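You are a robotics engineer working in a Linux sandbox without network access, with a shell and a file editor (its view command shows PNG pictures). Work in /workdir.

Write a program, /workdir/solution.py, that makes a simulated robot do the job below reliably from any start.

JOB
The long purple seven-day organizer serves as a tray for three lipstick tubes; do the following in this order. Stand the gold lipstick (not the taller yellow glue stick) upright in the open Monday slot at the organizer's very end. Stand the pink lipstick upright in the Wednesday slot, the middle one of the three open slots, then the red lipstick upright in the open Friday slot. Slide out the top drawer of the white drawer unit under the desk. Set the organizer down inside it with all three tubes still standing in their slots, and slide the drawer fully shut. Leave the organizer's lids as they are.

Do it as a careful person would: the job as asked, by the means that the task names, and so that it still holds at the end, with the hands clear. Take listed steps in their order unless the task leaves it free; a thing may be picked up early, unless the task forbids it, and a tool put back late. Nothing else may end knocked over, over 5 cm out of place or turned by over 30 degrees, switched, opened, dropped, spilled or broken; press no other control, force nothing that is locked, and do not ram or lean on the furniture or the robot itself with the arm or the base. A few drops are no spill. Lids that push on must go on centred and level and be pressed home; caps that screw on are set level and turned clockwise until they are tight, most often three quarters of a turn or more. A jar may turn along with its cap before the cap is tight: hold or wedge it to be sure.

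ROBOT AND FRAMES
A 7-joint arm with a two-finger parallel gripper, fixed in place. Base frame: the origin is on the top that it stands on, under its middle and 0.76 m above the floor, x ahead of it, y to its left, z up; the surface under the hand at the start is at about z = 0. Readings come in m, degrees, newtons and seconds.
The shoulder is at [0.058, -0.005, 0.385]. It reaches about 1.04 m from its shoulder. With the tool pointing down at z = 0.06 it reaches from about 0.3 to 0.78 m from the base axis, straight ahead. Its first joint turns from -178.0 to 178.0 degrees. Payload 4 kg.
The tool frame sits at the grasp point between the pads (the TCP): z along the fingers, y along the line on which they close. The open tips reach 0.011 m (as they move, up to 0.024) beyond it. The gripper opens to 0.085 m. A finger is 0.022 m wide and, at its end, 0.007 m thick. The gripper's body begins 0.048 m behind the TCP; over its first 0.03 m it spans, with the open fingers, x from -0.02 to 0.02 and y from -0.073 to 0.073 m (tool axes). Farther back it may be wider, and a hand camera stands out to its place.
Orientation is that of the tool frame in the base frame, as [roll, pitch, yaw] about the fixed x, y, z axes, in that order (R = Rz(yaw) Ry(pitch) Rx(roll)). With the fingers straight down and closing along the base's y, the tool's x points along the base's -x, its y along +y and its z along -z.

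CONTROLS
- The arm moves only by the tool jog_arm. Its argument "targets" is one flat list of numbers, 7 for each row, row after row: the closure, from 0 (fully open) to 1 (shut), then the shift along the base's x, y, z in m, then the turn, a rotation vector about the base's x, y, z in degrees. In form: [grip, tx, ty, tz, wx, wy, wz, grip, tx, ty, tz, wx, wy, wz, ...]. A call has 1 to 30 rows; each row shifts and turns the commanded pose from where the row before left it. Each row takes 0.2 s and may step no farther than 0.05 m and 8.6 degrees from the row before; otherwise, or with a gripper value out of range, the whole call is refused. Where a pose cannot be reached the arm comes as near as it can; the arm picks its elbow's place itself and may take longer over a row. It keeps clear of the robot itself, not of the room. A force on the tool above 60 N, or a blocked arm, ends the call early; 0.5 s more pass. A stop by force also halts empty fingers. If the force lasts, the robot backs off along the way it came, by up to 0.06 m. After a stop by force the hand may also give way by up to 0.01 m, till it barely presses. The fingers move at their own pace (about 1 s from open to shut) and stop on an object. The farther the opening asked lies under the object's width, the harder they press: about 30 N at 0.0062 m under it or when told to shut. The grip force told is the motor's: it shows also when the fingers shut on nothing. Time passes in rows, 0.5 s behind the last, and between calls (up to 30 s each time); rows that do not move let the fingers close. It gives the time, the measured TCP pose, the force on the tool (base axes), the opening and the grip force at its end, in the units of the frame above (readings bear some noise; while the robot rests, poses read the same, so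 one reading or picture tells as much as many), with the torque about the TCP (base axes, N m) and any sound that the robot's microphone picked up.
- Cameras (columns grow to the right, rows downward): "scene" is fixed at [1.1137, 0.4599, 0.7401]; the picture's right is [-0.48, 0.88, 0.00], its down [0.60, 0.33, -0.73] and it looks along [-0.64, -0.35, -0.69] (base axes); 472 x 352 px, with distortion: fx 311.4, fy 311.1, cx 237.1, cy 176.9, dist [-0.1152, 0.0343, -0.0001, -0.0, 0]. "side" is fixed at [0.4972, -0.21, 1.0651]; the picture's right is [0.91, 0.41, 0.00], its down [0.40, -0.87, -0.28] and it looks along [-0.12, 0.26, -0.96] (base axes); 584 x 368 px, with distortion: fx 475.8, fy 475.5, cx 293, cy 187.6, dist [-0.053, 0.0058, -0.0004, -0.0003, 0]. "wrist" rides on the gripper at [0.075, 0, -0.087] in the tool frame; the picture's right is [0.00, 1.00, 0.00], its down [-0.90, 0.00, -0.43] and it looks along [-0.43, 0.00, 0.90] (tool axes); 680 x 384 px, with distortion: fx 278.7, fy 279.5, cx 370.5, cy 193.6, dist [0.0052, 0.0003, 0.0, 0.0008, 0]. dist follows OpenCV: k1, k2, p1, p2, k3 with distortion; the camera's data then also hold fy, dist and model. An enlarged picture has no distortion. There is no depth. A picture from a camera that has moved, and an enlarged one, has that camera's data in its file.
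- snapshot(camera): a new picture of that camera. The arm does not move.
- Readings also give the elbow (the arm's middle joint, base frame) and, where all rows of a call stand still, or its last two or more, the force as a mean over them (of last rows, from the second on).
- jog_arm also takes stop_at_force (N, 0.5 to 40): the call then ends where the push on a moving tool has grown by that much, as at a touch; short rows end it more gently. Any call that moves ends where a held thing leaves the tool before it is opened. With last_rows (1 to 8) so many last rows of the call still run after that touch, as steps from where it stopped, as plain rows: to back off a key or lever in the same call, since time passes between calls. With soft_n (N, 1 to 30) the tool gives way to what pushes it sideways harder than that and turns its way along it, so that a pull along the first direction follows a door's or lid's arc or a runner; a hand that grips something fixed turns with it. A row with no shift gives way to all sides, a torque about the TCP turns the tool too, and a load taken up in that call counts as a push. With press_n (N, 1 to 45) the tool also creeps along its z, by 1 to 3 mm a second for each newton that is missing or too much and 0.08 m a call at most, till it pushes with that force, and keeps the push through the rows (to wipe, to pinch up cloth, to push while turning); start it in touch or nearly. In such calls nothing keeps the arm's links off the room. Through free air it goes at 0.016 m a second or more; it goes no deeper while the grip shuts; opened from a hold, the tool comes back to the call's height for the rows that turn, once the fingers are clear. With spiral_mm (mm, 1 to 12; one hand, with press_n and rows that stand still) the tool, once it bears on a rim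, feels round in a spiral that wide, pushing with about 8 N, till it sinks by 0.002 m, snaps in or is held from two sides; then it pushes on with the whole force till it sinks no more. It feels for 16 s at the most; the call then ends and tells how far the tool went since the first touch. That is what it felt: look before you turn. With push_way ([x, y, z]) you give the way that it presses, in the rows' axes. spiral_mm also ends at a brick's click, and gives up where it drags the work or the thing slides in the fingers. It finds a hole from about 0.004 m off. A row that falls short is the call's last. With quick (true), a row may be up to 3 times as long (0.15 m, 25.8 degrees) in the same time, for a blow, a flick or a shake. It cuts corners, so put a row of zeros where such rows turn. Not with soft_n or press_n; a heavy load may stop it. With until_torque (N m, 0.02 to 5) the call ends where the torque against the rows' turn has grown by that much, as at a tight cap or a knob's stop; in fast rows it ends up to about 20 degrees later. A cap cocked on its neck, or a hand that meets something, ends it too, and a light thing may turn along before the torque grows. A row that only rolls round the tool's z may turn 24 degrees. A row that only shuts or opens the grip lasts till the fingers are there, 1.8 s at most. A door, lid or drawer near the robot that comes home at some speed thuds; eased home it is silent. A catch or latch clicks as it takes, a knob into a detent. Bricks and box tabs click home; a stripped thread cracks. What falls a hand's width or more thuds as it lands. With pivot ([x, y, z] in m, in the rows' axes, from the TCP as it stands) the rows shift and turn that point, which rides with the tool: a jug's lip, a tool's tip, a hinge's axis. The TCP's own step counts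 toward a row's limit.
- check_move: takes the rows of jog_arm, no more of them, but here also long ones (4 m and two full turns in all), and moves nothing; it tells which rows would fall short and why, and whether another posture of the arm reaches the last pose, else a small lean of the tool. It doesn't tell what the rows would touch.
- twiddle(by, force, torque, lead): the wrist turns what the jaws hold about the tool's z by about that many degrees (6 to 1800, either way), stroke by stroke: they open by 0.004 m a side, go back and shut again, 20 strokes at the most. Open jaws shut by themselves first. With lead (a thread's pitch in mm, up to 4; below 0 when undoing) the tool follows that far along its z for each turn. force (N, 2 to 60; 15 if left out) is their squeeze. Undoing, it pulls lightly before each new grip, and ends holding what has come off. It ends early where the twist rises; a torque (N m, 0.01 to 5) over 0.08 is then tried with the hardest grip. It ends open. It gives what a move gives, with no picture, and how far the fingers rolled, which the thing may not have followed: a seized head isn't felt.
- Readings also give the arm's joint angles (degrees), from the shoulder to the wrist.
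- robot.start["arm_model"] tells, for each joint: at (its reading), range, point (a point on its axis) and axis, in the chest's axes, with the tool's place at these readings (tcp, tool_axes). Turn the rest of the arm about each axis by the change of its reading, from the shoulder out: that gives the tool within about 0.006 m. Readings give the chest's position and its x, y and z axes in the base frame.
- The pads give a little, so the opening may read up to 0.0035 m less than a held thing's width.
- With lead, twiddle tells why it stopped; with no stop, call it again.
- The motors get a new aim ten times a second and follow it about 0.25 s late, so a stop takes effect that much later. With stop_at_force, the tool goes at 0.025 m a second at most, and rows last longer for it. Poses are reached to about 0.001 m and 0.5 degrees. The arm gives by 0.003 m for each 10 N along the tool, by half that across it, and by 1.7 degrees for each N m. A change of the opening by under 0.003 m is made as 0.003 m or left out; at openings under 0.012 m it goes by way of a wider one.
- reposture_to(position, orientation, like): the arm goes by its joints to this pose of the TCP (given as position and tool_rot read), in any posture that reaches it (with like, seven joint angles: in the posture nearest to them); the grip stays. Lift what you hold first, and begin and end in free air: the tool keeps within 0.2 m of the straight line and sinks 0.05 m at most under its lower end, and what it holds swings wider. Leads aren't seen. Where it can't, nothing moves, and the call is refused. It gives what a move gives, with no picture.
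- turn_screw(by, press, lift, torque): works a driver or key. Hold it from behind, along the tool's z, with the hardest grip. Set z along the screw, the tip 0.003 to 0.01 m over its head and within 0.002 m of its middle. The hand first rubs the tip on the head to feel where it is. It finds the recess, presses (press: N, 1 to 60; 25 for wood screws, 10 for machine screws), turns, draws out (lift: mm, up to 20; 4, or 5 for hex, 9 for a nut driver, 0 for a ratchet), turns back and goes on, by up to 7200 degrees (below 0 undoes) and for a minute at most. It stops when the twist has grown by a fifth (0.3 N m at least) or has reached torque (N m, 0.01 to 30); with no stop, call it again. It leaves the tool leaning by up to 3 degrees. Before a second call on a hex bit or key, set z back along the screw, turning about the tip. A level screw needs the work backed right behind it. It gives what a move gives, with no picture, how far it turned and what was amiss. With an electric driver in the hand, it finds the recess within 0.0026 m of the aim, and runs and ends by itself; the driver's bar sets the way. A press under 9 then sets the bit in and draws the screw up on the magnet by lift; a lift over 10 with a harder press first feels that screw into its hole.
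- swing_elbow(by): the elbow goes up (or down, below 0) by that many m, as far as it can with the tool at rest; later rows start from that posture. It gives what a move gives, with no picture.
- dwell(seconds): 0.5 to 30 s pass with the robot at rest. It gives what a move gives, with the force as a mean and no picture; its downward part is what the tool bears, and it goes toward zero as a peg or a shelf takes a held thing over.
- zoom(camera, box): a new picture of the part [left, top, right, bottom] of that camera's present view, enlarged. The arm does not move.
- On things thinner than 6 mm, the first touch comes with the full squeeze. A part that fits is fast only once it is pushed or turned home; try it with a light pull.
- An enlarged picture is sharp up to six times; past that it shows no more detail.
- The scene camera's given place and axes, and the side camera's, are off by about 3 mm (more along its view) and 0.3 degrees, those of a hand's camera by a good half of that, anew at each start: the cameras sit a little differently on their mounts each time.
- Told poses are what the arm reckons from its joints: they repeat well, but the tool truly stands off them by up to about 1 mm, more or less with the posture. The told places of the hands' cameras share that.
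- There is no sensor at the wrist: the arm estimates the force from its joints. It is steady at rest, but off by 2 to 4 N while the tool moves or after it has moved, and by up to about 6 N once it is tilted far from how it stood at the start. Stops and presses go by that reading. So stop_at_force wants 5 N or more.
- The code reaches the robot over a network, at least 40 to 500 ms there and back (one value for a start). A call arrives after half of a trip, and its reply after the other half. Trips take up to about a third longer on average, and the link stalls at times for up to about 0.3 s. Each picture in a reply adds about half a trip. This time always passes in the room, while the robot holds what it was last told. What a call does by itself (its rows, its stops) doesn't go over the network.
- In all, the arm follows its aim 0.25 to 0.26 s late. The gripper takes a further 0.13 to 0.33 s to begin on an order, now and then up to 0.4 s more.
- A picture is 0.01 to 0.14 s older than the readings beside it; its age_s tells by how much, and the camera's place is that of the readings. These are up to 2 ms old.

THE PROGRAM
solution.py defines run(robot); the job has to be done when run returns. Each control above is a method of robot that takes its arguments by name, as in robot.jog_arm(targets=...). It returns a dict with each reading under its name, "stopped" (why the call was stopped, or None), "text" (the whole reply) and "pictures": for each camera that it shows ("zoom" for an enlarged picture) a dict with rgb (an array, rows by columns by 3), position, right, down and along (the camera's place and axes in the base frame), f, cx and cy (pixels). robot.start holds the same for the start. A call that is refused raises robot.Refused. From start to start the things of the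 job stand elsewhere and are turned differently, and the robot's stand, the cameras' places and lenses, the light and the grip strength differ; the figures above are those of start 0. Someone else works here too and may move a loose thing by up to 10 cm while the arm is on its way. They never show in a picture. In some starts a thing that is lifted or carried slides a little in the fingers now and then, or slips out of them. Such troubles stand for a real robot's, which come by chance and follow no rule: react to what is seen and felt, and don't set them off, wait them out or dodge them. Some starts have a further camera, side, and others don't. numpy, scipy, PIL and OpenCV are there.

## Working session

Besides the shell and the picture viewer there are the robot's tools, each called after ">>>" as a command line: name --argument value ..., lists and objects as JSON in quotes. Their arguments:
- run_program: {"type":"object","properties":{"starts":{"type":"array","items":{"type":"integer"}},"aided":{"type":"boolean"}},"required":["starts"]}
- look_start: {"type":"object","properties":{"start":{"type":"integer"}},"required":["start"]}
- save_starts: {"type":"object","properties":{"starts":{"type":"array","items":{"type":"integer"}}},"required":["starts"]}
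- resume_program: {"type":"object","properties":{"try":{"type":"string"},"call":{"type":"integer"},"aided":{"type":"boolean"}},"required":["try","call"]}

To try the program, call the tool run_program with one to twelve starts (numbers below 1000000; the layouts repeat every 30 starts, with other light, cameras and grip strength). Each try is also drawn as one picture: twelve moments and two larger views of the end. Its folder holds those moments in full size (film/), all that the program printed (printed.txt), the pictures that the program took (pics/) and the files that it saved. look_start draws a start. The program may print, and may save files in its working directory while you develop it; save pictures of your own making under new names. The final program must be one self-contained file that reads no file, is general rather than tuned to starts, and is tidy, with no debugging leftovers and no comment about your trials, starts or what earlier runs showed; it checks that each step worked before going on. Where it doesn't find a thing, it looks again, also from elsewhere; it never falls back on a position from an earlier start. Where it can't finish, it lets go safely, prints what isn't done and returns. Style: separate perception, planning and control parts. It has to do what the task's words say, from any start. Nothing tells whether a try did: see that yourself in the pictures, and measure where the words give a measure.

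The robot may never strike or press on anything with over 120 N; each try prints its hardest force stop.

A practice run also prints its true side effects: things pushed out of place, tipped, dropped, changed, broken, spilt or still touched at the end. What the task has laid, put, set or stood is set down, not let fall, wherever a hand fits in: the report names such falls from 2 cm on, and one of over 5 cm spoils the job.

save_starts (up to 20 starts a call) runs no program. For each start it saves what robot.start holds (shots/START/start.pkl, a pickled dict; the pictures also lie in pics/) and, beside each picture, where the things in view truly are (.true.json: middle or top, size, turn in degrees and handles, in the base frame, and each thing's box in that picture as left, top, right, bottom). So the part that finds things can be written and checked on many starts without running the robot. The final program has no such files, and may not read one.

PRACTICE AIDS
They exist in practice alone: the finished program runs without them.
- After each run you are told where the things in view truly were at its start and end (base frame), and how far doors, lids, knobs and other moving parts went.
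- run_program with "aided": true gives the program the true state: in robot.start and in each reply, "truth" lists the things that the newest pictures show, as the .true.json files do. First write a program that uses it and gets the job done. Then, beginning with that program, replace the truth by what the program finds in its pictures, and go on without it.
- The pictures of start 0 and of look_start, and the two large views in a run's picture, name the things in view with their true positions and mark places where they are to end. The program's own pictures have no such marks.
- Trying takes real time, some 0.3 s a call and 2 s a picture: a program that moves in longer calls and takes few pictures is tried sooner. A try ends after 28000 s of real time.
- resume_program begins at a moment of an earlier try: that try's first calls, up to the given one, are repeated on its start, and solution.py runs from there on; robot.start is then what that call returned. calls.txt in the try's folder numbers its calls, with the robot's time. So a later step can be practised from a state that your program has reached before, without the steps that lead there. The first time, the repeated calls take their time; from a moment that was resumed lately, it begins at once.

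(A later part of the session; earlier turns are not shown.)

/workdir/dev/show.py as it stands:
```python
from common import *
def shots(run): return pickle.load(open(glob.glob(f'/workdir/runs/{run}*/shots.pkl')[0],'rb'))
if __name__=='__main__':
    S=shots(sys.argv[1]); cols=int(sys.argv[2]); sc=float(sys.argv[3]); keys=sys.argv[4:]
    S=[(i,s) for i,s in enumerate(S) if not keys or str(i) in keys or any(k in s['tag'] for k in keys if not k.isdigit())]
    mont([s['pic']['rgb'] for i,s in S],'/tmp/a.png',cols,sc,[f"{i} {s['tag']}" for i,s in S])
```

View /tmp/a.png

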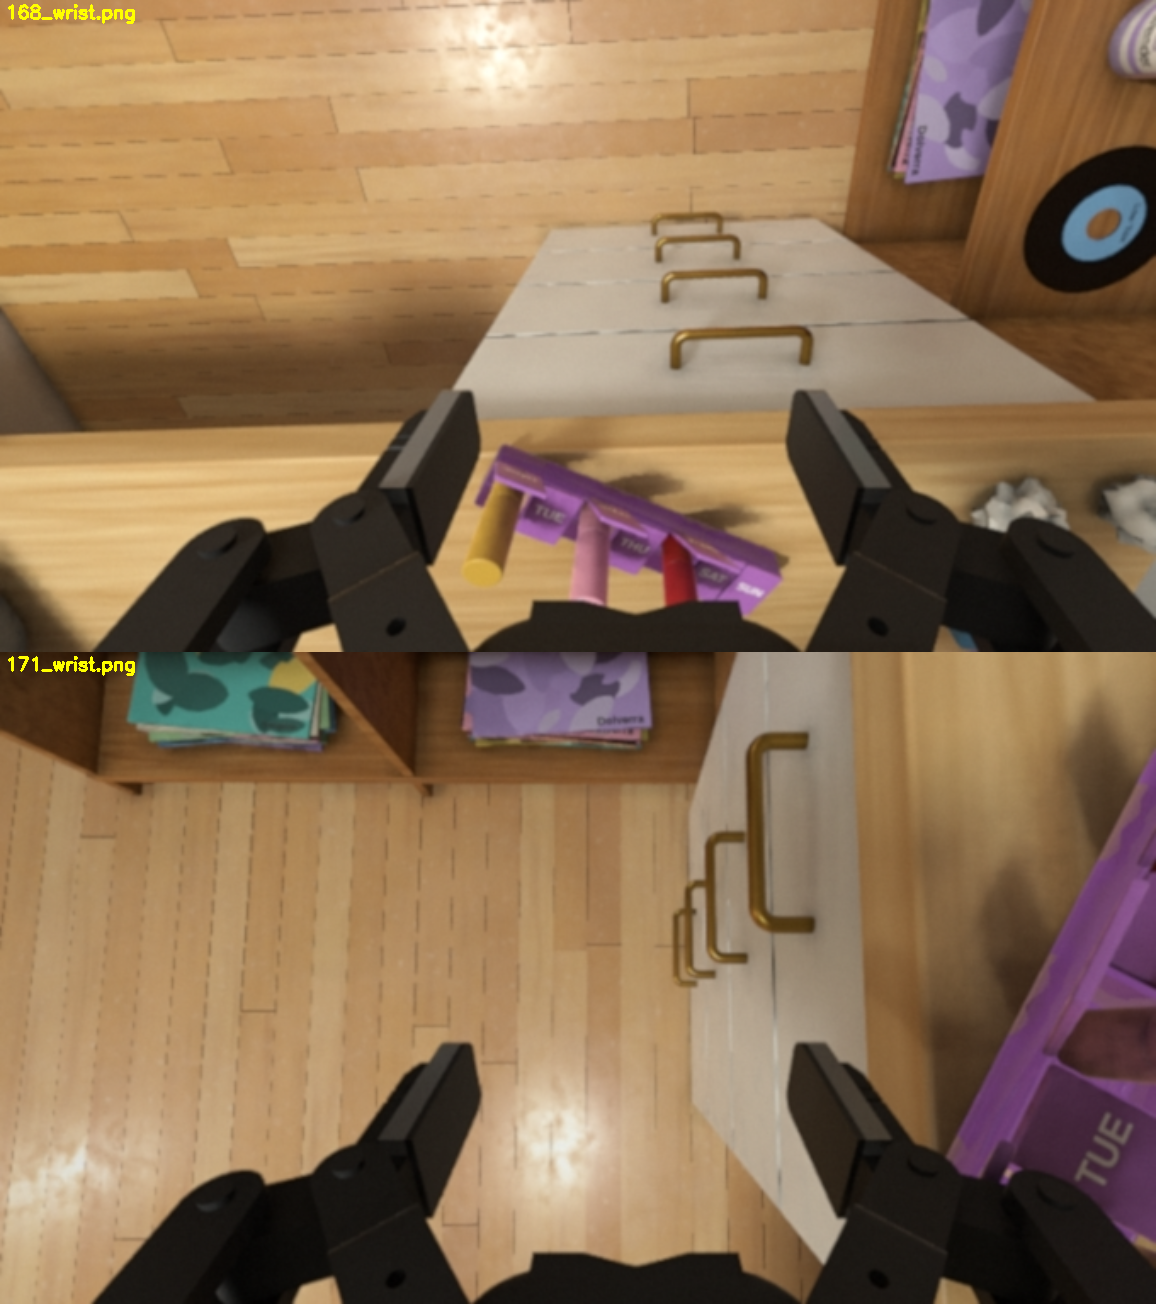

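```bash
cd /workdir; cat parts/30_find.py
```

```text
# ------------------------------------------------------------------ perception: the organizer

def blobs(mask, least):
    """Pixels (column, row) of the mask's connected parts with at least so many pixels, largest first."""
    count, labels, stats, _ = cv2.connectedComponentsWithStats(mask.astype(np.uint8))
    order = sorted(range(1, count), key=lambda k: -stats[k, cv2.CC_STAT_AREA])
    return [np.argwhere(labels == k)[:, ::-1] for k in order if stats[k, cv2.CC_STAT_AREA] >= least]


def before_tray(view):
    """The pixels where a finger or a tube may hide the organizer."""
    tubes = sum(view.colour(name) for name in SLOTS) > 0.5
    return view.fingers | grown(grown(tubes, -2), 3)


def tray_overlap(view, tray, hidden):
    """Overlap, from 0 to 1, of the organizer's silhouette with the purple pixels on and around it."""
    model = view.silhouette(placed(TRAY, tray))
    around = view.silhouette([tray.apply(box((-0.19, 0.19), (-0.06, 0.08), (0, 0.03)))]) | model
    purple = view.colour("purple") > 0.1
    return (model & purple & ~hidden).sum() / max(((model | purple) & around & ~hidden).sum(), 200)


def find_tray(view, levels, expected=None):
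    """The organizer standing on one of the levels, or None."""
    hidden = before_tray(view)
    guesses = [expected] if expected else []
    purple = grown(view.colour("purple") > 0.5, -1) & ~view.fingers
    for pixels, level in itertools.product(blobs(grown(purple, 5), 300)[:2], levels):
        pixels = pixels[purple[pixels[:, 1], pixels[:, 0]]]
        points = view.on_level(pixels, level + TRAY_HEIGHT)
        middle = points.mean(0)
        axis = bearing(np.linalg.eigh(np.cov(points[:, :2].T))[1][:, 1])
        for flip in (0, 180):
            poses = [level_pose(middle[0], middle[1], level, axis + flip + skew).nudged([x, y, 0, 0, 0, 0])
                     for skew in (-12, 0, 12) for x in np.arange(-0.06, 0.061, 0.015) for y in (-0.016, -0.004)]
            guesses.append(max(poses, key=lambda pose: tray_overlap(view, pose, hidden)))
    poses = [fit([view], TRAY, guess, "purple", (0.01, 0.01, 0.003, 0, 0, 6), reach=0.012) for guess in guesses]
    scores = [tray_overlap(view, pose, hidden) + 0.04 * (guess is expected) for pose, guess in zip(poses, guesses)]
    if max(scores, default=0.0) < 0.62:
        return None
    best = fit([view], TRAY, poses[int(np.argmax(scores))], "purple", (0.005, 0.005, 0.005, 0, 0, 3), reach=0.003)
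    return best if agreement(view, TRAY, best, "purple")[0] > 0.45 else None


def held_tray(view, expected):
    """The organizer between the fingers, which may have sagged or tipped since it was at `expected`."""
    hidden = before_tray(view)
    changes = itertools.product(np.arange(0.0, 0.021, 0.004), range(-24, 25, 4))
    guesses = [expected.nudged([0, 0, -sag, 0, tip, 0]) for sag, tip in changes]
    guess = max(guesses, key=lambda pose: tray_overlap(view, pose, hidden))
    return fit([view], TRAY, guess, "purple", (0.003, 0.002, 0.004, 0, 3, 0), reach=0.003)


def camera_offset(tools, trays):
    """How far the hand's camera sits off its told place, from where the organizer on the desk seemed to be."""
    model = np.vstack([np.hstack([np.eye(3)[:, :2], tool.R]) for tool in tools])
    return np.linalg.lstsq(model, np.concatenate([tray.p for tray in trays]), rcond=None)[0][2:]


def lid_angle(views, tray, day, tubes):
    """How far the shut lid of a day has come open, judged by its edges."""
    angles = np.arange(0.0, 70.0, 2.5)
    scores = np.where(angles == 0, 0.05, 0.0) * len(views)
    for view in views:
        hidden = view.fingers | view.silhouette([piece for tube in tubes for piece in placed(TUBE, tube)], 2)
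        scores += [edge_support(view, [lid_piece(day, angle)], tray, hidden) for angle in angles]
    return float(angles[np.argmax(scores)])


# ------------------------------------------------------------------ perception: the tubes

# The ways in which a tube may rest: the freedom that it has then, and how unlikely that way is.
STANDING, LYING = ((0.005, 0.005, 0, 0, 0, 0), 0.0), ((0, 0.008, 0.008, 10, 0, 0), 0.0)
SLUMPED, LEANING = ((0.004, 0.004, 0.003, 8, 8, 0), 0.05), ((0.006, 0.006, 0.006, 12, 12, 0), 0.1)


def tube_pose(middle, axis):
    return Pose(middle - axis * TUBE_LENGTH / 2, axes_along(axis))


def tube_middle(tube):
    return tube.apply([0, 0, TUBE_LENGTH / 2])


def tube_votes(view, colour, middles, axes):
    """For many guesses at once: how much more of the colour is inside their outline than around it."""
    rays = middles - view.pose.p
    rays /= np.linalg.norm(rays, axis=1, keepdims=True)
    side = np.cross(axes, rays) + 1e-9
    side /= np.linalg.norm(side, axis=1, keepdims=True)
    past_end = np.cross(rays, side) * (np.abs(np.sum(axes * rays, 1, keepdims=True)) + 0.6) * TUBE_RADIUS
    stations = [middles + share * TUBE_LENGTH * axes for share in np.linspace(-0.45, 0.45, 6)]
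    inner = [p + k * TUBE_RADIUS * side for p in stations for k in (-0.55, 0, 0.55)]
    outer = [p + k * TUBE_RADIUS * side for p in stations for k in (-1.6, 1.6)]
    outer += [middles + k * (TUBE_LENGTH / 2 * axes + past_end) for k in (-1, 1, -1, 1)]
    match = np.where(view.fingers, 0.3, view.colour(colour))
    inside, outside = (sample(match, view.project(np.array(points)), 0.3).mean(0) for points in (inner, outer))
    return inside - outside


def best_tube_guesses(views, colour, middles, axes, count):
    """The few best of many tube poses, given as arrays of middles and axes that broadcast together."""
    middles, axes = (array.reshape(-1, 3) for array in np.broadcast_arrays(middles, axes))
    scores, guesses = np.mean([tube_votes(view, colour, middles, axes) for view in views], 0), []
    while len(guesses) < count and scores.max(initial=0.0) > 0.3:
        k = int(np.argmax(scores))
        guesses.append(tube_pose(middles[k], axes[k]))
        scores[np.linalg.norm(middles - middles[k], axis=1) < 0.02] = 0
    return guesses


def colour_seeds(view, colour):
    seeds = np.argwhere(grown(view.colour(colour) > 0.5, -1) & ~view.fingers)[:, ::-1]
    return seeds[::len(seeds) // 1500 + 1]


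def resting_guesses(view, colour, levels, tray):
    """Likely poses of a tube that stands, lies or is upright in a slot, each with its way to rest."""
    seeds, guesses = colour_seeds(view, colour), []
    flat = [[heading(angle)] for angle in range(0, 180, 15)]
    for level in levels:
        stand = best_tube_guesses([view], colour, view.on_level(seeds, level + TUBE_LENGTH / 2), UP, 3)
        lie = best_tube_guesses([view], colour, view.on_level(seeds, level + TUBE_RADIUS), flat, 2)
        guesses += [(guess, STANDING) for guess in stand] + [(guess, LYING) for guess in lie]
    if tray:
        middles = np.array([slot_floor(tray, day) + TUBE_LENGTH / 2 * UP for day in SLOTS.values()])
        guesses += [(guess, STANDING) for guess in best_tube_guesses([view], colour, middles, UP, 1)]
    return guesses


def leaning_guesses(views, colour, levels, tray):
    """Likely poses of a tube that rests on other things at any slant. It takes two views to tell them."""
    heights = [level + height for level in levels for height in np.arange(0.012, 0.045, 0.006)]
    middles = np.vstack([view.on_level(colour_seeds(view, colour), z) for view in views for z in heights])
    middles = middles[sum(sample(view.colour(colour), view.project(middles)) for view in views) > len(views) - 0.5]
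    middles = np.unique(np.round(middles / 0.006), axis=0) * 0.006
    axes = np.array([[turn(heading(way), tilt) @ UP] for tilt in (22, 44, 66, 88) for way in range(0, 360, 20)])
    middles = middles[::len(middles) // 600 + 1]
    guesses = [(guess, LEANING) for guess in best_tube_guesses(views, colour, middles, axes, 2)]
    if tray:
        axes = np.array([[turn(heading(way), tilt) @ UP] for tilt in range(20, 60, 6) for way in range(0, 360, 10)])
        mouths = tray.apply([[day * PITCH, 0, TRAY_HEIGHT] for day in SLOTS.values()])
        guesses += [(guess, SLUMPED) for guess in best_tube_guesses(views, colour, mouths + 0.023 * axes, axes, 1)]
    return guesses


def tube_score(views, tube, colour):
    """How well colour and edges bear a tube out, in the views that show enough of it."""
    scores = []
    for view in views:
        share, match = agreement(view, TUBE, tube, colour, covered=view.colour("purple") > 0.5)
        if share > 0.45:
            scores.append(0.6 * match + 0.4 * edge_support(view, TUBE, tube, view.fingers))
    return sum(scores) / max(len(scores), min(len(views), 1.25))


def tube_in_slot(view, tray, colour):
    """The tube if it stands upright in its slot, else None. Its sides may mirror the organizer's colour."""
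    guess = Pose(slot_floor(tray, SLOTS[colour]), tray.R)
    for reach in (0.008, 0.003):
        guess = fit([view], TUBE, guess, colour, (0.003, 0.005, 0, 0, 0, 0), reach)
    share, purple = agreement(view, TUBE, guess, "purple")
    support = edge_support(view, TUBE, guess, view.fingers)
    return guess if foot_in_slot(tray, colour, guess) and share > 0.6 and purple < 0.05 and support > 0.72 else None


def find_tube(views, colour, levels, tray):
    """The tube of that colour as two or more views show it, or None. Plain ways to rest are preferred to a slant."""
    guesses = [guess for view in views for guess in resting_guesses(view, colour, levels, tray)]
    guesses = sorted(guesses, key=lambda guess: -tube_score(views, guess[0], colour))[:6]
    guesses += leaning_guesses(views, colour, levels, tray)
    poses = [fit(views, TUBE, guess, colour, freedom, reach=0.006) for guess, (freedom, _) in guesses]
    scores = [tube_score(views, pose, colour) - odds for pose, (_, (_, odds)) in zip(poses, guesses)]
    return poses[int(np.argmax(scores))] if max(scores, default=0.0) > 0.6 else None


def follow_tube(view, colour, expected):
    """The tube near where it is expected, at the same height and slant, or None."""
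    middle = tube_middle(expected)
    middles = view.on_level(colour_seeds(view, colour), middle[2])
    middles = middles[np.linalg.norm(middles - middle, axis=1) < 0.13]
    guesses = [expected] + best_tube_guesses([view], colour, middles, expected.R[:, 2], 2)
    freedom = (0.005, 0.005, 0, 0, 0, 0) if expected.tilt < 50 else (0, 0.005, 0.005, 0, 0, 0)
    poses = [fit([view], TUBE, guess, colour, freedom, reach=0.006) for guess in guesses]
    scores = [tube_score([view], pose, colour) - 0.15 * np.tanh(pose.gap(expected)[0] / 0.05) for pose in poses]
    return expected.shifted((poses[np.argmax(scores)].p - expected.p) * [1, 1, 0]) if max(scores) > 0.55 else None


def cap_first(view, tube, colour):
    """A lying tube's pose with its axis toward the cap, which is the thicker end."""
    middle, axis = tube_middle(tube), tube.R[:, 2]
    side = unit(np.cross(axis, middle - view.pose.p))
    widths = []
    for way in (1, -1):
        spine = middle + np.outer(way * np.linspace(0.012, 0.033, 20), axis)
        width = 0.0
        for edge in (side, -side):
            pixels = view.project(spine + TUBE_RADIUS * edge)
            outward = pixels - view.project(spine)
            radius = np.linalg.norm(outward, axis=1)
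            reach = float(np.round(0.15 * radius.mean() + 1))
            offsets, _ = find_edges(view, colour, pixels, outward / radius[:, None], reach, view.fingers)
            width += np.median(offsets / radius)
        widths.append(width)
    return tube_pose(middle, axis if widths[0] > widths[1] else -axis)


def slide_scores(view, colour, tube, side, slides):
    """How well a held tube's rims, sides and colour show, for each slide along its axis."""
    axis = tube.R[:, 2]
    front = np.cross(side, axis)
    front *= np.sign(front @ (view.pose.p - tube.p))
    arc = np.array([turn(axis, angle) @ front for angle in range(-45, 46, 15)])
    flanks = np.array([way * FOOT_RADIUS * side + height * axis for way in (-1, 1) for height in (0.004, 0.01, 0.016)])

    def seen(offsets):
        return view.project(tube.p + slides[:, None, None] * axis + offsets)

    def edge(pixels, across=(0, 1.8)):
        before, behind = (np.log(view.rgb_at(pixels + way * np.array(across)) + 20) for way in (-1, 1))
        return np.tanh(np.linalg.norm(before - behind, axis=-1) / 0.4).mean(1)

    def match(pixels):
        return sample(view.colour(colour), pixels).mean(1)

    foot = seen(FOOT_RADIUS * arc)
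    near, far = (seen(TUBE_LENGTH * axis + way * TUBE_RADIUS * arc) for way in (1, -1))
    edges = edge(foot) + 0.7 * edge(near) + edge(far) + edge(seen(flanks), (2.2, 0))
    body = np.mean([match(seen(height * axis + FOOT_RADIUS * arc)) for height in (0.004, 0.02, 0.045, 0.068)], 0)
    return (edges + body - 0.7 * (match(foot - [0, 4]) + match(far + [0, 4]))) / 4.7


def held_tube(view, tool, colour, expected):
    """The tube between the fingers, which may have slid or swung since it was at `expected`.

    Where the view doesn't tell, as when it shows the tube end-on, that pose is kept.
    """
    pads, side = tool.apply([0, 0, 0.008]), tool.R[:, 1]
    if abs(unit(pads - view.pose.p) @ expected.R[:, 2]) > 0.89:
        return expected
    slides, swings = np.arange(-0.04, 0.0201, 0.001), np.arange(-45, 45.1, 1.5)
    tubes = [Pose(pads, turn(side, swing)) @ expected.shifted(-pads) for swing in swings]
    scores = np.array([slide_scores(view, colour, tube, side, slides) for tube in tubes])
    scores -= 0.03 * np.tanh(abs(slides) / 0.005) + 0.12 * np.tanh(abs(swings[:, None]) / 15)
    swing, slide = np.unravel_index(np.argmax(scores), scores.shape)
    return tubes[swing].shifted(slides[slide] * tubes[swing].R[:, 2]) if scores.max() > 0.35 else expected


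def tube_clings(view, tool, opening, colour, grip, rest):
    """Whether a tube that was let go at `rest` has come along on one of the open pads."""
    hanging = [(tool @ grip).shifted(way * (opening / 2 - TUBE_RADIUS) * tool.R[:, 1]) for way in (-1, 1)]
    return max(tube_score([view], tube, colour) for tube in hanging) > max(tube_score([view], rest, colour), 0.5)


# ------------------------------------------------------------------ perception: desk, drawer and clutter

def likeness(a, b):
    """Local normalised correlation of two maps; zero where either is unknown (nan)."""
    known = np.isfinite(a + b)
    a, b = (ndimage.gaussian_filter(np.nan_to_num(m), 0.8) for m in (a, b))

    def mean(values):
        return ndimage.uniform_filter(values, 11)

    a, b = a - mean(a), b - mean(b)
    score = mean(a * b) / np.sqrt((mean(a * a) + 1e-4) * (mean(b * b) + 1e-4))
    return np.where(grown(known, -8), score, 0.0)


def find_desk_edge(views, around):
    """The desk's front edge, beyond which the views agree on the floor's level: a pose with y outward, or None."""
    steps = np.arange(-0.45, 0.45, 0.004)
    grid = np.stack(np.meshgrid(around[0] + steps, around[1] + steps, 0.0), -1)[:, :, 0]
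    shades = [np.where(view.fingers, np.nan, np.log(view.rgb.mean(2) + 10)) for view in views]

    def seen(k, points):
        return sample(shades[k], views[k].project(points), outside=np.nan)

    votes = np.zeros(grid.shape[:2])
    for a, b in itertools.permutations(range(len(views)), 2):
        eye = views[a].pose.p
        floor = eye + (grid - eye) * (1 - FLOOR_Z / eye[2])
        votes += (likeness(seen(a, grid), seen(b, floor)) > 0.6) * 1.0 - (likeness(seen(a, grid), seen(b, grid)) > 0.6)
    points, votes = grid[votes != 0], votes[votes != 0]
    best = (300.0, None)
    for angle in range(0, 360, 2) if len(votes) else ():
        out = heading(angle)
        order = np.argsort(-points @ out)
        gain = np.cumsum(votes[order] - 0.05)
        offset = points[order[np.argmax(gain)]] @ out
        if gain.max() > best[0] and offset > 0:
            best = (gain.max(), Pose(around * [1, 1, 0] + (offset - around @ out) * out, turn(UP, angle - 90)))
    return best[1]


def find_top_handle(view, edge):
    """The highest drawer handle under the desk's edge, or None."""
    brass = (view.colour("brass") > 0.5) & ~view.fingers
    found = []
    for pixels in blobs(grown(brass, 1), 120):
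        guesses = [Pose(view.on_level(pixels.mean(0), z) + 0.007 * edge.R[:, 1], edge.R)
                   for z in np.arange(-0.24, -0.07, 0.012)]
        guesses = [guess for guess in guesses if abs(edge.local(guess.p)[1]) < 0.1 and len(pixels) < 4000]
        if guesses:
            guess = max(guesses, key=lambda pose: agreement(view, HANDLE, pose, "brass")[1])
            for reach in (0.015, 0.005):
                guess = fit([view], HANDLE, guess, "brass", (0.02, 0.02, 0.02, 0, 0, 5), reach)
            share, score = agreement(view, HANDLE, guess, "brass")
            if share > 0.7 and score > 0.55 and guess.p[2] > -0.22:
                found.append(guess)
    return max(found, key=lambda pose: pose.p[2], default=None)


def drawer_travel(view, shut):
    """How far the drawer stands out, judged by its handle, or None."""
    guesses = [shut.nudged([0, out, 0, 0, 0, 0]) for out in np.arange(0.0, 0.4, 0.004)]
    handle = max(guesses, key=lambda pose: agreement(view, HANDLE, pose, "brass")[1])
    handle = fit([view], HANDLE, handle, "brass", (0.004, 0.006, 0, 0, 0, 0), reach=0.005)
    share, score = agreement(view, HANDLE, handle, "brass")
    return float(shut.local(handle.p)[1]) if share > 0.6 and score > 0.3 else None


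def bareness(view, spot):
    """The share of bare white floor under and around the organizer's place."""
    points = spot.apply(dotted(box((-0.12, 0.12), (-0.045, 0.045), (0, 0))))
    pixels = view.project(points)
    shown = sample(view.fingers, pixels, outside=1.0) < 0.01
    return float(sample(view.colour("white"), pixels[shown]).sum() / max(shown.sum(), 0.5 * len(points)))


def find_clutter(views, around, known, edge):
    """Points of other things on the desk: several views show them, none with bare wood or a known piece behind."""
    steps = np.arange(-0.45, 0.45, 0.01)
    grid = np.stack(np.meshgrid(around[0] + steps, around[1] + steps, np.arange(0.008, 0.24, 0.01)), -1)
    shown, cleared = np.zeros(grid.shape[:3]), edge.local(grid)[..., 1] > -0.02
    for view in views:
        pixels = view.project(grid)
        clear = grown((view.colour("wood") > 0.5) | view.silhouette(known, 3), -1) & ~view.fingers
        shown += sample(~view.fingers, pixels)
        cleared |= sample(clear, pixels) > 0.5
    filled = (shown > 1.5) & ~cleared
    filled[..., 0] = grown(grown(filled[..., 0], -1), 1)
    for layer in range(1, filled.shape[2]):
        filled[..., layer] &= grown(filled[..., layer - 1], 1)
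    return grid[filled]
```

```bash
cd /workdir; cat parts/05_const.py parts/15_shapes.py parts/25_fit.py
```

```text
# ------------------------------------------------------------------ the robot and the things (metres, degrees)

MAX_OPENING, FINGER_WIDTH = 0.085, 0.022
CAMERA_PLACE = np.array([0.075, 0.0, -0.087])
SHOULDER_OUT, SHOULDER_Z, WRIST_TO_TCP = 0.058, 0.385, 0.31
WRIST_NEAREST, WRIST_FARTHEST = 0.26, 0.725
FLOOR_Z = -0.76

TUBE_LENGTH, TUBE_RADIUS = 0.075, 0.0108
FOOT_LENGTH, FOOT_RADIUS = 0.029, 0.0103

# Organizer frame: origin under its middle, x from Monday to Sunday, y toward the hinges.
TRAY_HALF_LENGTH, TRAY_HALF_WIDTH, TRAY_HEIGHT = 0.108, 0.02, 0.02
PITCH, SLOT_FLOOR = 0.031, 0.004
HINGE_Z, LID_LENGTH, LID_WIDTH, LID_OPEN = 0.021, 0.046, 0.0293, 125.0
SLOTS = {"gold": -3, "pink": -1, "red": 1}
THURSDAY = 0

# Handle frame: origin in the middle of the bar, x along it, y the way the drawer slides out.
HANDLE_SPAN, HANDLE_RADIUS, HANDLE_STANDOFF, HANDLE_BEND = 0.12, 0.005, 0.034, 0.011
FRONT_THICKNESS, RIM_Z, DRAWER_FLOOR_Z, DRAWER_HALF_WIDTH = 0.0255, 0.074, -0.068, 0.235

# Soft bands of log(red / green) and log(blue / green): zero, full, full, zero.
COLOURS = {
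    "purple": ((0.22, 0.32, 0.75, 0.9), (0.12, 0.28, 1.0, 1.2)),
    "pink": ((0.18, 0.26, 0.56, 0.68), (-0.27, -0.15, 0.18, 0.3)),
    "red": ((0.5, 0.68, 9.0, 10.0), (-0.62, -0.46, 0.35, 0.5)),
    "gold": ((0.0, 0.08, 0.48, 0.58), (-1.25, -1.05, -0.64, -0.48)),
    "brass": ((0.05, 0.12, 0.55, 0.7), (-2.5, -2.0, -0.58, -0.38)),
    "wood": ((0.05, 0.1, 0.4, 0.48), (-0.62, -0.52, -0.22, -0.14)),
    "white": ((-0.12, -0.06, 0.15, 0.21), (-0.32, -0.24, 0.08, 0.15)),
}
# ------------------------------------------------------------------ shapes, as lists of convex pieces

def box(xs, ys, zs):
    return np.array(list(itertools.product(xs, ys, zs)), float)


def rod(start, end, radius, sides=24, bevel=0.001):
    axes = axes_along(np.subtract(end, start))
    angles = np.linspace(0, 2 * np.pi, sides, endpoint=False)
    ring = np.outer(np.cos(angles), axes[:, 0]) + np.outer(np.sin(angles), axes[:, 1])
    inset = bevel * axes[:, 2]
    return np.vstack([(radius - bevel) * ring + start, radius * ring + start + inset,
                      (radius - bevel) * ring + end, radius * ring + end - inset])


def placed(shape, pose):
    return [pose.apply(piece) for piece in shape]


def dotted(corners, spacing=0.005):
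    """Points that fill a box."""
    edges = corners[[4, 2, 1]] - corners[0]
    return corners[0] + box(*(np.linspace(0, 1, int(np.linalg.norm(edge) / spacing) + 2) for edge in edges)) @ edges


def lid_piece(day, angle):
    """The lid of a day (-3 is Monday), swung open by `angle`."""
    hinge = Pose([day * PITCH, TRAY_HALF_WIDTH, HINGE_Z], turn([-1, 0, 0], angle))
    return hinge.apply(box((-LID_WIDTH / 2, LID_WIDTH / 2), (-LID_LENGTH, 0), (-0.0008, 0.0018)))


def handle_shape():
    bend = [(HANDLE_SPAN / 2 - HANDLE_BEND * (1 - np.sin(a)), -HANDLE_BEND * (1 - np.cos(a)), 0)
            for a in np.linspace(0, np.pi / 2, 3)]
    right = np.array(bend + [(HANDLE_SPAN / 2, -HANDLE_STANDOFF, 0)])
    spine = np.vstack([right[::-1] * [-1, 1, 1], right])
    return [rod(a, b, HANDLE_RADIUS, 12, 0.0) for a, b in zip(spine, spine[1:])]


def tip_reach(opening):
    """How far the finger tips stand beyond the TCP."""
    return np.sqrt(0.057 ** 2 - (opening / 2 - 0.005) ** 2) - 0.032


def finger_boxes(opening):
    """Both fingers with their linkage, as (x, y, z) ranges in the tool frame."""
    half, tip = opening / 2, tip_reach(opening)
    right = [((-0.011, 0.011), (half, half + 0.008), (tip - 0.018, tip)),
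             ((-0.011, 0.011), (half, half + 0.014), (tip - 0.036, tip - 0.018)),
             ((-0.014, 0.014), (half, half + 0.026), (tip - 0.046, tip - 0.036)),
             ((-0.02, 0.02), (min(half, 0.02), half + 0.034), (-0.05, tip - 0.046)),
             ((-0.02, 0.02), (0.012, max(half + 0.034, 0.06)), (-0.078, -0.048))]
    return right + [(x, (-y[1], -y[0]), z) for x, y, z in right]


HAND_BOXES = [((-0.02, 0.02), (-0.04, 0.04), (-0.078, -0.062)),
              ((-0.038, 0.038), (-0.062, 0.062), (-0.1, -0.078)),
              ((-0.046, 0.046), (-0.046, 0.046), (-0.35, -0.1)),
              ((0.0, 0.097), (-0.018, 0.018), (-0.12, -0.074)),
              ((0.0, 0.085), (-0.048, 0.048), (-0.2, -0.135))]
TUBE = [rod((0, 0, 0), (0, 0, FOOT_LENGTH), FOOT_RADIUS),
        rod((0, 0, FOOT_LENGTH), (0, 0, TUBE_LENGTH), TUBE_RADIUS)]
TRAY_BODY = box((-TRAY_HALF_LENGTH, TRAY_HALF_LENGTH), (-TRAY_HALF_WIDTH, TRAY_HALF_WIDTH), (0, TRAY_HEIGHT))
TRAY = [TRAY_BODY] + [lid_piece(day, LID_OPEN * (day in SLOTS.values())) for day in range(-3, 4)]
HANDLE = handle_shape()
TUBE_POINTS = np.vstack([rod((0, 0, z), (0, 0, z + 0.005), TUBE_RADIUS, 12, 0.0)[::2] for z in np.linspace(0, 0.07, 8)])
TRAY_POINTS = np.vstack([dotted(piece) for piece in TRAY])


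def slot_floor(tray, day):
    return tray.apply([day * PITCH, 0, SLOT_FLOOR])


def foot_in_slot(tray, colour, tube):
    offset = tray.local(tube.p) - [SLOTS[colour] * PITCH, 0, SLOT_FLOOR]
    return bool(np.all(np.abs(offset) < [0.007, 0.011, 0.009]))
# ------------------------------------------------------------------ perception: fitting shapes to pictures

def outline(view, shape, pose, spacing=3.0):
    """Points on the shape's outline (in its own frame), and the outward normals in the picture."""
    hulls = []
    for piece in shape:
        pixels = view.project(pose.apply(piece))
        order = cv2.convexHull(pixels.astype(np.float32), returnPoints=False).ravel()
        edges = np.roll(pixels[order], -1, 0) - pixels[order]
        lengths = np.linalg.norm(edges, axis=1) + 1e-9
        hulls.append((piece[order], pixels[order], edges[:, ::-1] * [1, -1] / lengths[:, None], lengths))
    points, normals, owners = [], [], []
    for owner, (corners, _, outward, lengths) in enumerate(hulls):
        ends = np.r_[0, np.cumsum(np.minimum(lengths, 1000))]
        steps = np.interp(np.arange(spacing / 2, ends[-1], spacing), ends, np.arange(len(ends)))
        edge, share = steps.astype(int), (steps % 1)[:, None]
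        points.append((1 - share) * corners[edge] + share * np.roll(corners, -1, 0)[edge])
        normals.append(outward[edge])
        owners.append(np.full(len(edge), owner))
    points, normals, owners = np.vstack(points), np.vstack(normals), np.concatenate(owners)
    pixels = view.project(pose.apply(points))
    keep = np.ones(len(points), bool)
    for beyond in (0.7, 3.0):
        for owner, (_, corners, outward, _) in enumerate(hulls):
            depth = (pixels + beyond * normals) @ outward.T - np.sum(corners * outward, 1)
            keep &= (depth.max(1) > 0) | (owners == owner)
    return points[keep], normals[keep]


def find_edges(view, colour, pixels, normals, reach, hidden):
    """Search along the normals for an edge where the colour ends: offsets in pixels, and weights."""
    step, side = 0.5, 4
    offsets = np.arange(-reach - side * step, reach + side * step + 0.1, step)
    lines = pixels[:, None] + offsets[:, None] * normals[:, None]
    rgb = view.rgb_at(lines)

    def either_side(values):
        sums = np.cumsum(values, 1) / side
        return sums[:, side:-side] - sums[:, :-2 * side], sums[:, 2 * side:] - sums[:, side:-side]

    inner, outer = either_side(sample(view.colour(colour), lines))
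    contrast = np.linalg.norm(np.subtract(*either_side(np.log(rgb + 20))), axis=-1)
    strength = np.tanh(contrast / 0.3) * (1 - 0.9 * outer) * (0.4 + 0.6 * inner)
    strength[np.add(*either_side(sample(hidden, lines, outside=1.0))) > 0.01] = 0
    best = np.argmax(strength * np.exp(-0.5 * (offsets[side:-side] / reach) ** 2), 1)
    rows = np.arange(len(pixels))
    profile = rgb[rows[:, None], best[:, None] + np.arange(2 * side + 1)]
    profile -= profile[:, -1:]
    covered = np.sum(profile * profile[:, :1], -1) / (np.sum(profile[:, :1] ** 2, -1) + 1.0)
    found = offsets[best] + step * (np.clip(covered, 0, 1).sum(1) - 0.5)
    return found, np.where(strength[rows, best] > 0.2, strength[rows, best], 0.0)


def fit(views, shape, pose, colour, freedom, reach=0.008, hidden=None):
    """Move a shape until its outline follows the colour's border in all views.

    `freedom` is how far it may be off along and about each of its own axes (0 fixes that one),
    `reach` how far from the outline the border is looked for at first.
    """
    free = np.flatnonzero(freedom)
    scale = np.eye(6)[free] * np.array(freedom, float)
    hidden = hidden or [view.fingers for view in views]
    change = np.zeros(len(free))

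    for share in (1.0, 0.6, 0.3, 0.15, 0.1):
        guess, matches = pose.nudged(change @ scale), []
        for view, blind in zip(views, hidden):
            points, normals = outline(view, shape, guess)
            if len(points):
                pixels = view.project(guess.apply(points))
                span = float(np.clip(share * reach / view.pixel_size(guess.p), 2.0, 40.0))
                offsets, weights = find_edges(view, colour, pixels, normals, span, blind)
                good = weights > 0
                weights = weights[good] * np.sqrt(min(1.0, 60 / (good.sum() + 1)))
                targets = np.sum(pixels * normals, 1) + offsets
                matches.append((view, points[good], normals[good], targets[good], weights, 0.25 * span))

        def residuals(values):
            moved, parts = pose.nudged(values @ scale), [values]
            for view, points, normals, targets, weights, softness in matches:
                miss = np.sum(view.project(moved.apply(points)) * normals, 1) - targets
                parts.append(weights * np.sign(miss) * softness * np.sqrt(np.log1p((miss / softness) ** 2)) / 0.5)
            return np.concatenate(parts)

        change = least_squares(residuals, change, max_nfev=12, xtol=1e-3).x
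    return pose.nudged(change @ scale)


def agreement(view, shape, pose, colour, covered=False):
    """The share of the shape that is in sight, and how much better it matches the colour than its surround."""
    pieces = placed(shape, pose)
    mask = view.silhouette(pieces)
    inner = grown(mask, -1)
    shown = inner & ~(view.fingers | covered)
    ring = grown(mask, np.clip(0.004 / view.pixel_size(pose.p), 3, 12)) & ~grown(mask, 1) & ~view.fingers
    if shown.sum() < 8 or not ring.any():
        return 0.0, 0.0
    in_frame = sample(np.ones_like(mask), view.project(np.vstack(pieces))).mean()
    match = view.colour(colour)
    return in_frame * shown.sum() / inner.sum(), match[shown].mean() - match[ring].mean()


def edge_support(view, shape, pose, hidden):
    """How much of the shape's visible outline lies on edges of any colour, from 0 to 1."""
    points, normals = outline(view, shape, pose, spacing=2.0)
    lines = view.project(pose.apply(points))[:, None] + np.arange(-2.5, 2.6)[:, None] * normals[:, None]
    lines = lines[sample(hidden, lines, outside=1.0).max(1) < 0.01]
    logs = np.log(view.rgb_at(lines) + 20)
    contrast = np.linalg.norm(logs[:, 3:] - logs[:, :-3], axis=-1).max(1)
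    return float(np.clip((contrast - 0.08) / 0.15, 0, 1).sum() / max(len(lines), 0.4 * len(points), 1))
```

```bash
cd /workdir/dev; ls; grep -l tube_in_slot *.py; cat viz.py; cat wrap.py; ls ../runs | tr '\n' ' '
```

```text
c1.py
c2.py
common.py
e1.py
e2.py
e3.py
e4.py
ed.py
ev.py
f1.py
fault.py
h1.py
lg.py
log.py
m1.py
m2.py
m3.py
p1.py
pm.py
s1.py
seed.py
seedx.py
sh.py
show.py
starts.py
sv.py
t1.py
t10.py
t11.py
t12.py
t13.py
t14.py
t15.py
t16.py
t17.py
t18.py
t19.py
t2.py
t20.py
t21.py
t22.py
t23.py
t24.py
t25.py
t26.py
t3.py
t4.py
t5.py
t6.py
t7.py
t8.py
t9.py
viz.py
wrap.py
t10.py
t20.py
t23.py
wrap.py
from show import *
load_parts(globals())
def mkview(sh):
    p=sh['pic']; hand=(Pose(sh['p'],sh['R']),sh['width']) if np.linalg.norm(p['position']-sh['p'])<0.15 else None
    return View(p,hand)
def draw(v,items,scale=2,crop=None,fingers=False):
    im=cv2.resize(v.rgb.astype(np.uint8),None,fx=scale,fy=scale,interpolation=cv2.INTER_CUBIC)
    if fingers:
        cs,_=cv2.findContours(cv2.resize(v.fingers.astype(np.uint8),None,fx=scale,fy=scale,interpolation=cv2.INTER_NEAREST),cv2.RETR_LIST,cv2.CHAIN_APPROX_NONE); cv2.drawContours(im,cs,-1,(0,255,255),1)
    for shape,pose,col in items:
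        P,N=outline(v,shape,pose,2.0)
        for u in (v.project(pose.apply(P))+0.5)*scale-0.5:
            if 0<=u[0]<im.shape[1]-1 and 0<=u[1]<im.shape[0]-1: im[int(round(u[1])),int(round(u[0]))]=col
    if crop is not None:
        c=(v.project(crop[0])*scale).astype(int); w,h=crop[1:]
        x=int(np.clip(c[0]-w//2,0,max(0,im.shape[1]-w))); y=int(np.clip(c[1]-h//2,0,max(0,im.shape[0]-h))); im=im[y:y+h,x:x+w]
    return np.ascontiguousarray(im)
def true_org(sh):
    for t in sh['truth']:
        if t['name']=='pill organizer': return level_pose(*t['centre'][:2],t['centre'][2]-0.01,t['yaw'])
def true_tubes(sh): return [np.array(t['centre'])-[0,0,0.033] for t in sh['truth'] if t['name']=='lipstick']
RUNS=[os.path.basename(r) for r in sorted(glob.glob('/workdir/runs/00[78]_*'))]
def shots(run): return pickle.load(open(f'/workdir/runs/{run}/shots.pkl','rb'))
OFF={'007_start1':[-1,.7,3.6],'007_start21':[-3.3,-.7,.7],'007_start4':[-1.2,-2.2,-.7],'008_start0':[1,-.4,1.7],'008_start15':[0,-.1,3.1],'008_start17':[.6,-.1,0],'008_start2':[-2.1,2.2,1.8],'008_start22':[.2,.1,.1],'008_start24':[.2,-.9,2.3],'008_start3':[.7,.7,-2.5],'008_start8':[-1.2,-1,.6]}
def calview(run,sh):
    p=dict(sh['pic'])
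    if np.linalg.norm(p['position']-sh['p'])<0.15: p['position']=p['position']-sh['R']@np.array(OFF.get(run,[0,0,0]))*1e-3
    return mkview(dict(sh,pic=p))
def cost(views,shape,pose,col):
    c=[]
    for v in views:
        P,N=outline(v,shape,pose); o,w=find_edges(v,col,v.project(pose.apply(P)),N,3,v.fingers)
        c+=list(np.minimum(np.abs(o[w>0]),2.5)**2)
    return np.mean(c) if c else 0
def nshots(run):
    S=pickle.load(open(glob.glob(f'/workdir/runs/{run}*/shots.pkl')[0],'rb'))
    for s in S:
        if 'png' in s['pic']: s['pic']['rgb']=cv2.imdecode(s['pic'].pop('png'),1)
    return S
def nview(sh):
    p=dict(sh['pic']); p['position']=p['position']-sh['R']@sh['off']
    return View(p,(Pose(sh['p'],sh['R']),sh['width']))
_run=run
def run(robot):
    import pickle,traceback,time,inspect,builtins
    shots=[]; L=open('log.txt','w'); st={'arm':None}
    def lg(*a): builtins.print(*a,file=L); L.flush()
    def pr(*a): lg('##',*a); builtins.print(*a)
    globals()['print']=pr
    def who(): return '<'.join([f.function for f in inspect.stack(0) if f.function in Job.__dict__ and f.function not in('step','travel','look_from')][:2])
    def fmt(x):
        if isinstance(x,Pose): return f"({(x.p*1e3).round(1).tolist()} y{x.yaw:.1f} t{x.tilt:.1f})"
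        if isinstance(x,np.ndarray): return str(x.round(4).tolist()) if x.size<5 else f'n={len(x)}'
        if isinstance(x,float): return f'{x:.4f}'
        return str(x)
    def tr(r):
        T=r.get('truth')
        if not T: return ''
        return ' TRUE '+' '.join(f"{t['name'][:4]}{t['centre']}y{t['yaw']}t{t['tilt']}" for t in T if t['name'] in('lipstick','pill organizer'))+''.join(f" {t['name'][-12:]}={t['now']}" for t in T if 'thursday' in t['name'] or 'top drawer' in t['name'])
    oj=Arm._jog
    def jog(self,rows,**o):
        st['arm']=self; s=oj(self,rows,**o); r=self.reading
        known=('time','position','tool_rot','ft_force','wrist_torque','gripper_width','finger_force','joint angles','elbow','chest','joints allow','mean force','stops so far')
        lg(f"{r['time']:.0f}",who(),len(rows),np.round(r['position'],4).tolist(),np.round(r['tool_rot']).astype(int).tolist(),'F',np.round(r['ft_force']).astype(int).tolist(),'w',r['gripper_width'],round(r['finger_force']),np.round(r['joint angles']).astype(int).tolist(),[l[:70] for l in r['text'].split('\n') if not l.startswith(known)] or '')
        return s
    Arm._jog=jog
    orp=Arm.reposture
    def rp(self,g,j):
        orp(self,g,j); r=self.reading; lg(f"{r['time']:.0f}",'REPOSTURE',np.round(r['position'],3).tolist(),np.round(r['joint angles']).astype(int).tolist(),r['stopped'])
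    Arm.reposture=rp
    ofh=Eye._from_hand
    def fh(self,reply):
        v=ofh(self,reply); (p,)=reply['pictures'].values(); a=self.arm
        q={k:x for k,x in p.items() if k!='rgb'}; q['png']=cv2.imencode('.png',np.asarray(p['rgb']))[1]
        shots.append(dict(tag=who(),pic=q,truth=reply.get('truth',[]),p=a.pose.p,R=a.pose.R,width=a.width,off=self.offset.copy()))
        lg('  PIC',len(shots)-1,tr(reply)); return v
    Eye._from_hand=fh
    def spy(n):
        f=globals()[n]
        def g(*a,**k):
            t=time.time(); x=f(*a,**k); lg('   ',n,[b for b in a if isinstance(b,str)] or '',fmt(x),f'{time.time()-t:.1f}s'); return x
        globals()[n]=g
    for n in 'find_tray find_tube follow_tube held_tray held_tube tube_in_slot tube_clings cap_first lid_angle find_desk_edge find_top_handle drawer_travel bareness find_clutter camera_offset'.split(): spy(n)
    orr=Arm.reaches
    def reaches(self,*g):
        x=orr(self,*g)
        if not x: lg('    unreachable',fmt(g[-1]))
        return x
    Arm.reaches=reaches
    try: _run(robot)
    except KeyError as e: pr(traceback.format_exc() if 'stop here' not in str(e) else 'STOPPED')
    except Exception: pr(traceback.format_exc())
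    finally: pickle.dump(shots,open('shots.pkl','wb'))
003_start0 004_start1 005_start1 006_start1 007_start1 007_start21 007_start4 008_start0 008_start15 008_start17 008_start2 008_start20 008_start22 008_start24 008_start3 008_start6 008_start8 009_start0 010_start1 010_start14 010_start17 010_start21 010_start23 010_start25 010_start6 010_start8 011_start1 012_start1 012_start21 012_start3 012_start6 013_start1 014_start1 015_start1 016_start21 016_start31 016_start38 016_start45 017_start32 017_start34 017_start47 017_start50 017_start52 017_start53 018_start0 018_start1 018_start2 018_start4 018_start9 019_start0 019_start10 019_start3 019_start4 019_start5 019_start7 020_start1033 020_start2045 020_start3066 020_start4117 020_start5229 020_start6340 020_start7451 020_start8562 021_start8 022_start8 023_start8 024_start8 025_start11 025_start12 025_start13 025_start2 025_start6 026_start11 026_start14 026_start15 026_start17 026_start6 027_start107 027_start111 027_start139 027_start143 027_start176 027_start208 
```

```bash
cd /workdir; cat parts/20_camera.py parts/70_arm.py
```

```text
# ------------------------------------------------------------------ perception: pictures

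class View:
    """One picture with its camera's place and lens; `hand` is the tool's pose and opening."""

    def __init__(self, picture, hand=None):
        self.rgb = np.asarray(picture["rgb"], np.float32)
        self.height, self.width = self.rgb.shape[:2]
        axes = np.column_stack([picture["right"], picture["down"], picture["along"]])
        self.pose = Pose(picture["position"], Rotation.from_matrix(axes).as_matrix())
        self.focal = np.array([picture["f"], picture.get("fy", picture["f"])], float)
        self.centre = np.array([picture["cx"], picture["cy"]], float) - 0.5
        self.dist = np.array(picture.get("dist", np.zeros(5)), float)
        self.maps = {}
        self.fingers = np.zeros((self.height, self.width), bool)
        if hand:
            self.fingers = self.silhouette([hand[0].apply(box(*ranges)) for ranges in finger_boxes(hand[1])])

    def _distort(self, xy):
        k1, k2, p1, p2, k3 = self.dist
        x, y = xy[..., 0], xy[..., 1]
        r2 = np.minimum(x * x + y * y, 2.5)
        gain = 1 + r2 * (k1 + r2 * (k2 + r2 * k3))
        return np.stack([x * gain + 2 * p1 * x * y + p2 * (r2 + 2 * x * x),
                         y * gain + 2 * p2 * x * y + p1 * (r2 + 2 * y * y)], -1)

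    def project(self, points):
        """Pixels (column, row) of points in the base frame; those behind the camera land far outside."""
        local = self.pose.local(points)
        xy = np.clip(local[..., :2] / np.maximum(local[..., 2:], 0.002), -12, 12)
        return self._distort(xy) * self.focal + self.centre

    def rays(self, pixels):
        seen = (np.asarray(pixels, float) - self.centre) / self.focal
        xy = seen.copy()
        for _ in range(8):
            xy += seen - self._distort(xy)
        return np.concatenate([xy, np.ones_like(xy[..., :1])], -1) @ self.pose.R.T

    def on_level(self, pixels, z):
        """Where the pixels' rays meet the level z."""
        rays = self.rays(pixels)
        return self.pose.p + rays * (z - self.pose.p[2]) / np.minimum(rays[..., 2:], -1e-3)

    def pixel_size(self, point):
        return max(self.pose.local(point)[2], 0.01) / self.focal[0]

    def rgb_at(self, pixels):
        return np.stack([sample(self.rgb[..., channel], pixels) for channel in range(3)], -1)

    def colour(self, name):
        """How well each pixel matches a named colour, from 0 to 1."""
        if name not in self.maps:
            logs = np.log(cv2.GaussianBlur(self.rgb, (0, 0), 0.7) + 8)
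            bands = [np.interp(logs[..., channel] - logs[..., 1], band, (0, 1, 1, 0))
                     for channel, band in zip((0, 2), COLOURS[name])]
            self.maps[name] = (bands[0] * bands[1]).astype(np.float32)
        return self.maps[name]

    def silhouette(self, pieces, margin=0):
        mask = np.zeros((self.height, self.width), np.uint8)
        for piece in pieces:
            hull = cv2.convexHull(self.project(piece).astype(np.float32))
            cv2.fillConvexPoly(mask, np.round(hull * 8).astype(np.int32), 1, shift=3)
        return grown(mask, margin)


def grown(mask, pixels):
    """A mask widened, or narrowed for a negative count, by so many pixels."""
    size = 2 * abs(int(round(pixels))) + 1
    change = cv2.dilate if pixels > 0 else cv2.erode
    return change(mask.astype(np.uint8), cv2.getStructuringElement(cv2.MORPH_ELLIPSE, (size, size))) > 0


def sample(image, pixels, outside=0.0):
    """Values of a per-pixel map at fractional pixels."""
    return ndimage.map_coordinates(image.astype(np.float32, copy=False), [pixels[..., 1], pixels[..., 0]],
                                   order=1, cval=outside)
# ------------------------------------------------------------------ control: the arm and the cameras

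class Trouble(Exception):
    """A step did not work out."""


def rows_through(poses):
    """Shifts and turns from each pose to the next."""
    return np.array([np.r_[b.p - a.p, np.degrees(rotvec(b.R @ a.R.T))] for a, b in zip(poses, poses[1:])])


class Arm:
    """Moves the tool along eased straight lines and keeps the latest reading."""

    def __init__(self, robot):
        self.robot = robot
        self.reading = robot.start
        self.closure = 1.0 - min(self.width / MAX_OPENING, 1.0)
        self.gripped = None
        self.aim = self.pose

    @property
    def pose(self):
        axes = Rotation.from_euler("xyz", self.reading["tool_rot"], degrees=True).as_matrix()
        return Pose(self.reading["position"], axes)

    @property
    def width(self):
        return self.reading["gripper_width"]

    @property
    def holding(self):
        return bool(self.gripped and abs(self.width - self.gripped) < 0.004 and self.reading["finger_force"] > 6)

    def _targets(self, rows):
        return [float(value) for row in rows for value in (self.closure, *row)]

    def _jog(self, rows, **options):
        """Run the rows; returns why they stopped early, or None."""
        for part in np.array_split(rows, int(np.ceil(len(rows) / 30))):
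            self.reading = self.robot.jog_arm(targets=self._targets(part), **options)
            if self.reading["stopped"]:
                break
        return self.reading["stopped"]

    def reaches(self, *goals):
        legs = zip((self.aim,) + goals, goals)
        poses = [self.aim] + [between(a, b, share) for a, b in legs for share in (0.25, 0.5, 0.75, 1.0)]
        return "fall short" not in self.robot.check_move(targets=self._targets(rows_through(poses)))["text"]

    def move(self, goal, speed=0.2, loaded=False, **options):
        """Head straight for the goal (m/s); returns why the move stopped early, or None.

        A loaded arm lags behind its aim, so the aim is kept for the next move.
        """
        steps = rows_through([between(self.aim, goal, share) for share in np.linspace(0, 1, 5)])
        seconds = 4 * max(np.linalg.norm(steps[:, :3], axis=1).max() / speed,
                          np.linalg.norm(steps[:, 3:], axis=1).max() / min(38.0, 300 * speed))
        count = int(np.ceil(seconds / 0.2)) + (2 if seconds > 0.2 else 1)
        paces = np.minimum(np.minimum(np.arange(count) + 1, count - np.arange(count)), 3) / 3
        if paces.sum() < seconds / 0.2:
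            paces = np.insert(paces, count // 2, 1.0)
        shares = np.r_[0, np.cumsum(paces)] / paces.sum()
        stopped = self._jog(rows_through([between(self.aim, goal, share) for share in shares]), **options)
        self.aim = goal if loaded and not stopped else self.pose
        return stopped

    def go(self, goal, speed=0.2, **options):
        """Move to the goal and make sure that the tool is there, still with what it held."""
        distance, angle = self.aim.gap(goal)
        stopped = (distance > 0.0007 or angle > 0.5) and self.move(goal, speed, **options)
        self.check_hold()
        distance, angle = self.pose.gap(goal)
        if stopped or distance > 0.006 or angle > 3:
            raise Trouble(f"the hand did not get to {goal.p.round(3)}: {stopped or 'it fell short'}")

    def touch_down(self, depth):
        """Lower what is held until it rests on something; returns whether it does."""
        stopped = self.move(self.aim.shifted(-depth * UP), 0.012, stop_at_force=6)
        self.check_hold()
        return bool(stopped)

    def check_hold(self):
        if self.gripped and not self.holding:
            raise Trouble("the fingers have lost what they held")

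    def reposture(self, goal, joints):
        """Go to a pose by the joints, into the posture nearest to the given one."""
        orientation = Rotation.from_matrix(goal.R).as_euler("xyz", degrees=True)
        self.reading = self.robot.reposture_to(position=goal.p.tolist(), orientation=orientation.tolist(), like=joints)
        self.aim = self.pose

    def open(self, width):
        self.gripped = None
        closure = float(np.clip(1.0 - width / MAX_OPENING, 0.0, 1.0))
        if abs(closure - self.closure) > 0.01:
            self.closure = closure
            self._jog(np.zeros((2, 6)))

    def grip(self, width, squeeze=0.012):
        """Close on a thing of that width and make sure that it is between the fingers."""
        self.open(width - squeeze)
        self.gripped = width
        if not self.holding:
            raise Trouble(f"the fingers closed to {self.width:.3f} m instead of {width:.3f} m")

    def wait(self, seconds):
        self.reading = self.robot.dwell(seconds=seconds)


class Eye:
    """Takes pictures, and corrects the place of the hand's camera once that has been measured."""

    def __init__(self, robot, arm):
        self.robot, self.arm = robot, arm
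        self.offset = np.zeros(3)
        self.calibrated = False

    def _from_hand(self, reply):
        (picture,), tool = reply["pictures"].values(), self.arm.pose
        return View(dict(picture, position=picture["position"] - tool.R @ self.offset), (tool, self.arm.width))

    def look(self):
        return self._from_hand(self.robot.snapshot(camera="wrist"))

    def zoom(self, view, point, size):
        """An enlarged picture of `size` metres around a point of the present view."""
        half = min(size / view.pixel_size(point) / 2, view.height / 2 - 1)
        u, v = np.clip(view.project(point), half, [view.width - half - 1, view.height - half - 1])
        corners = [int(pixel) for pixel in (u - half, v - half, u + half, v + half)]
        return self._from_hand(self.robot.zoom(camera="wrist", box=corners))

    def fixed_views(self):
        for camera in sorted(self.robot.start["pictures"].keys() - {"wrist"}):
            yield View(self.robot.snapshot(camera=camera)["pictures"][camera])
```

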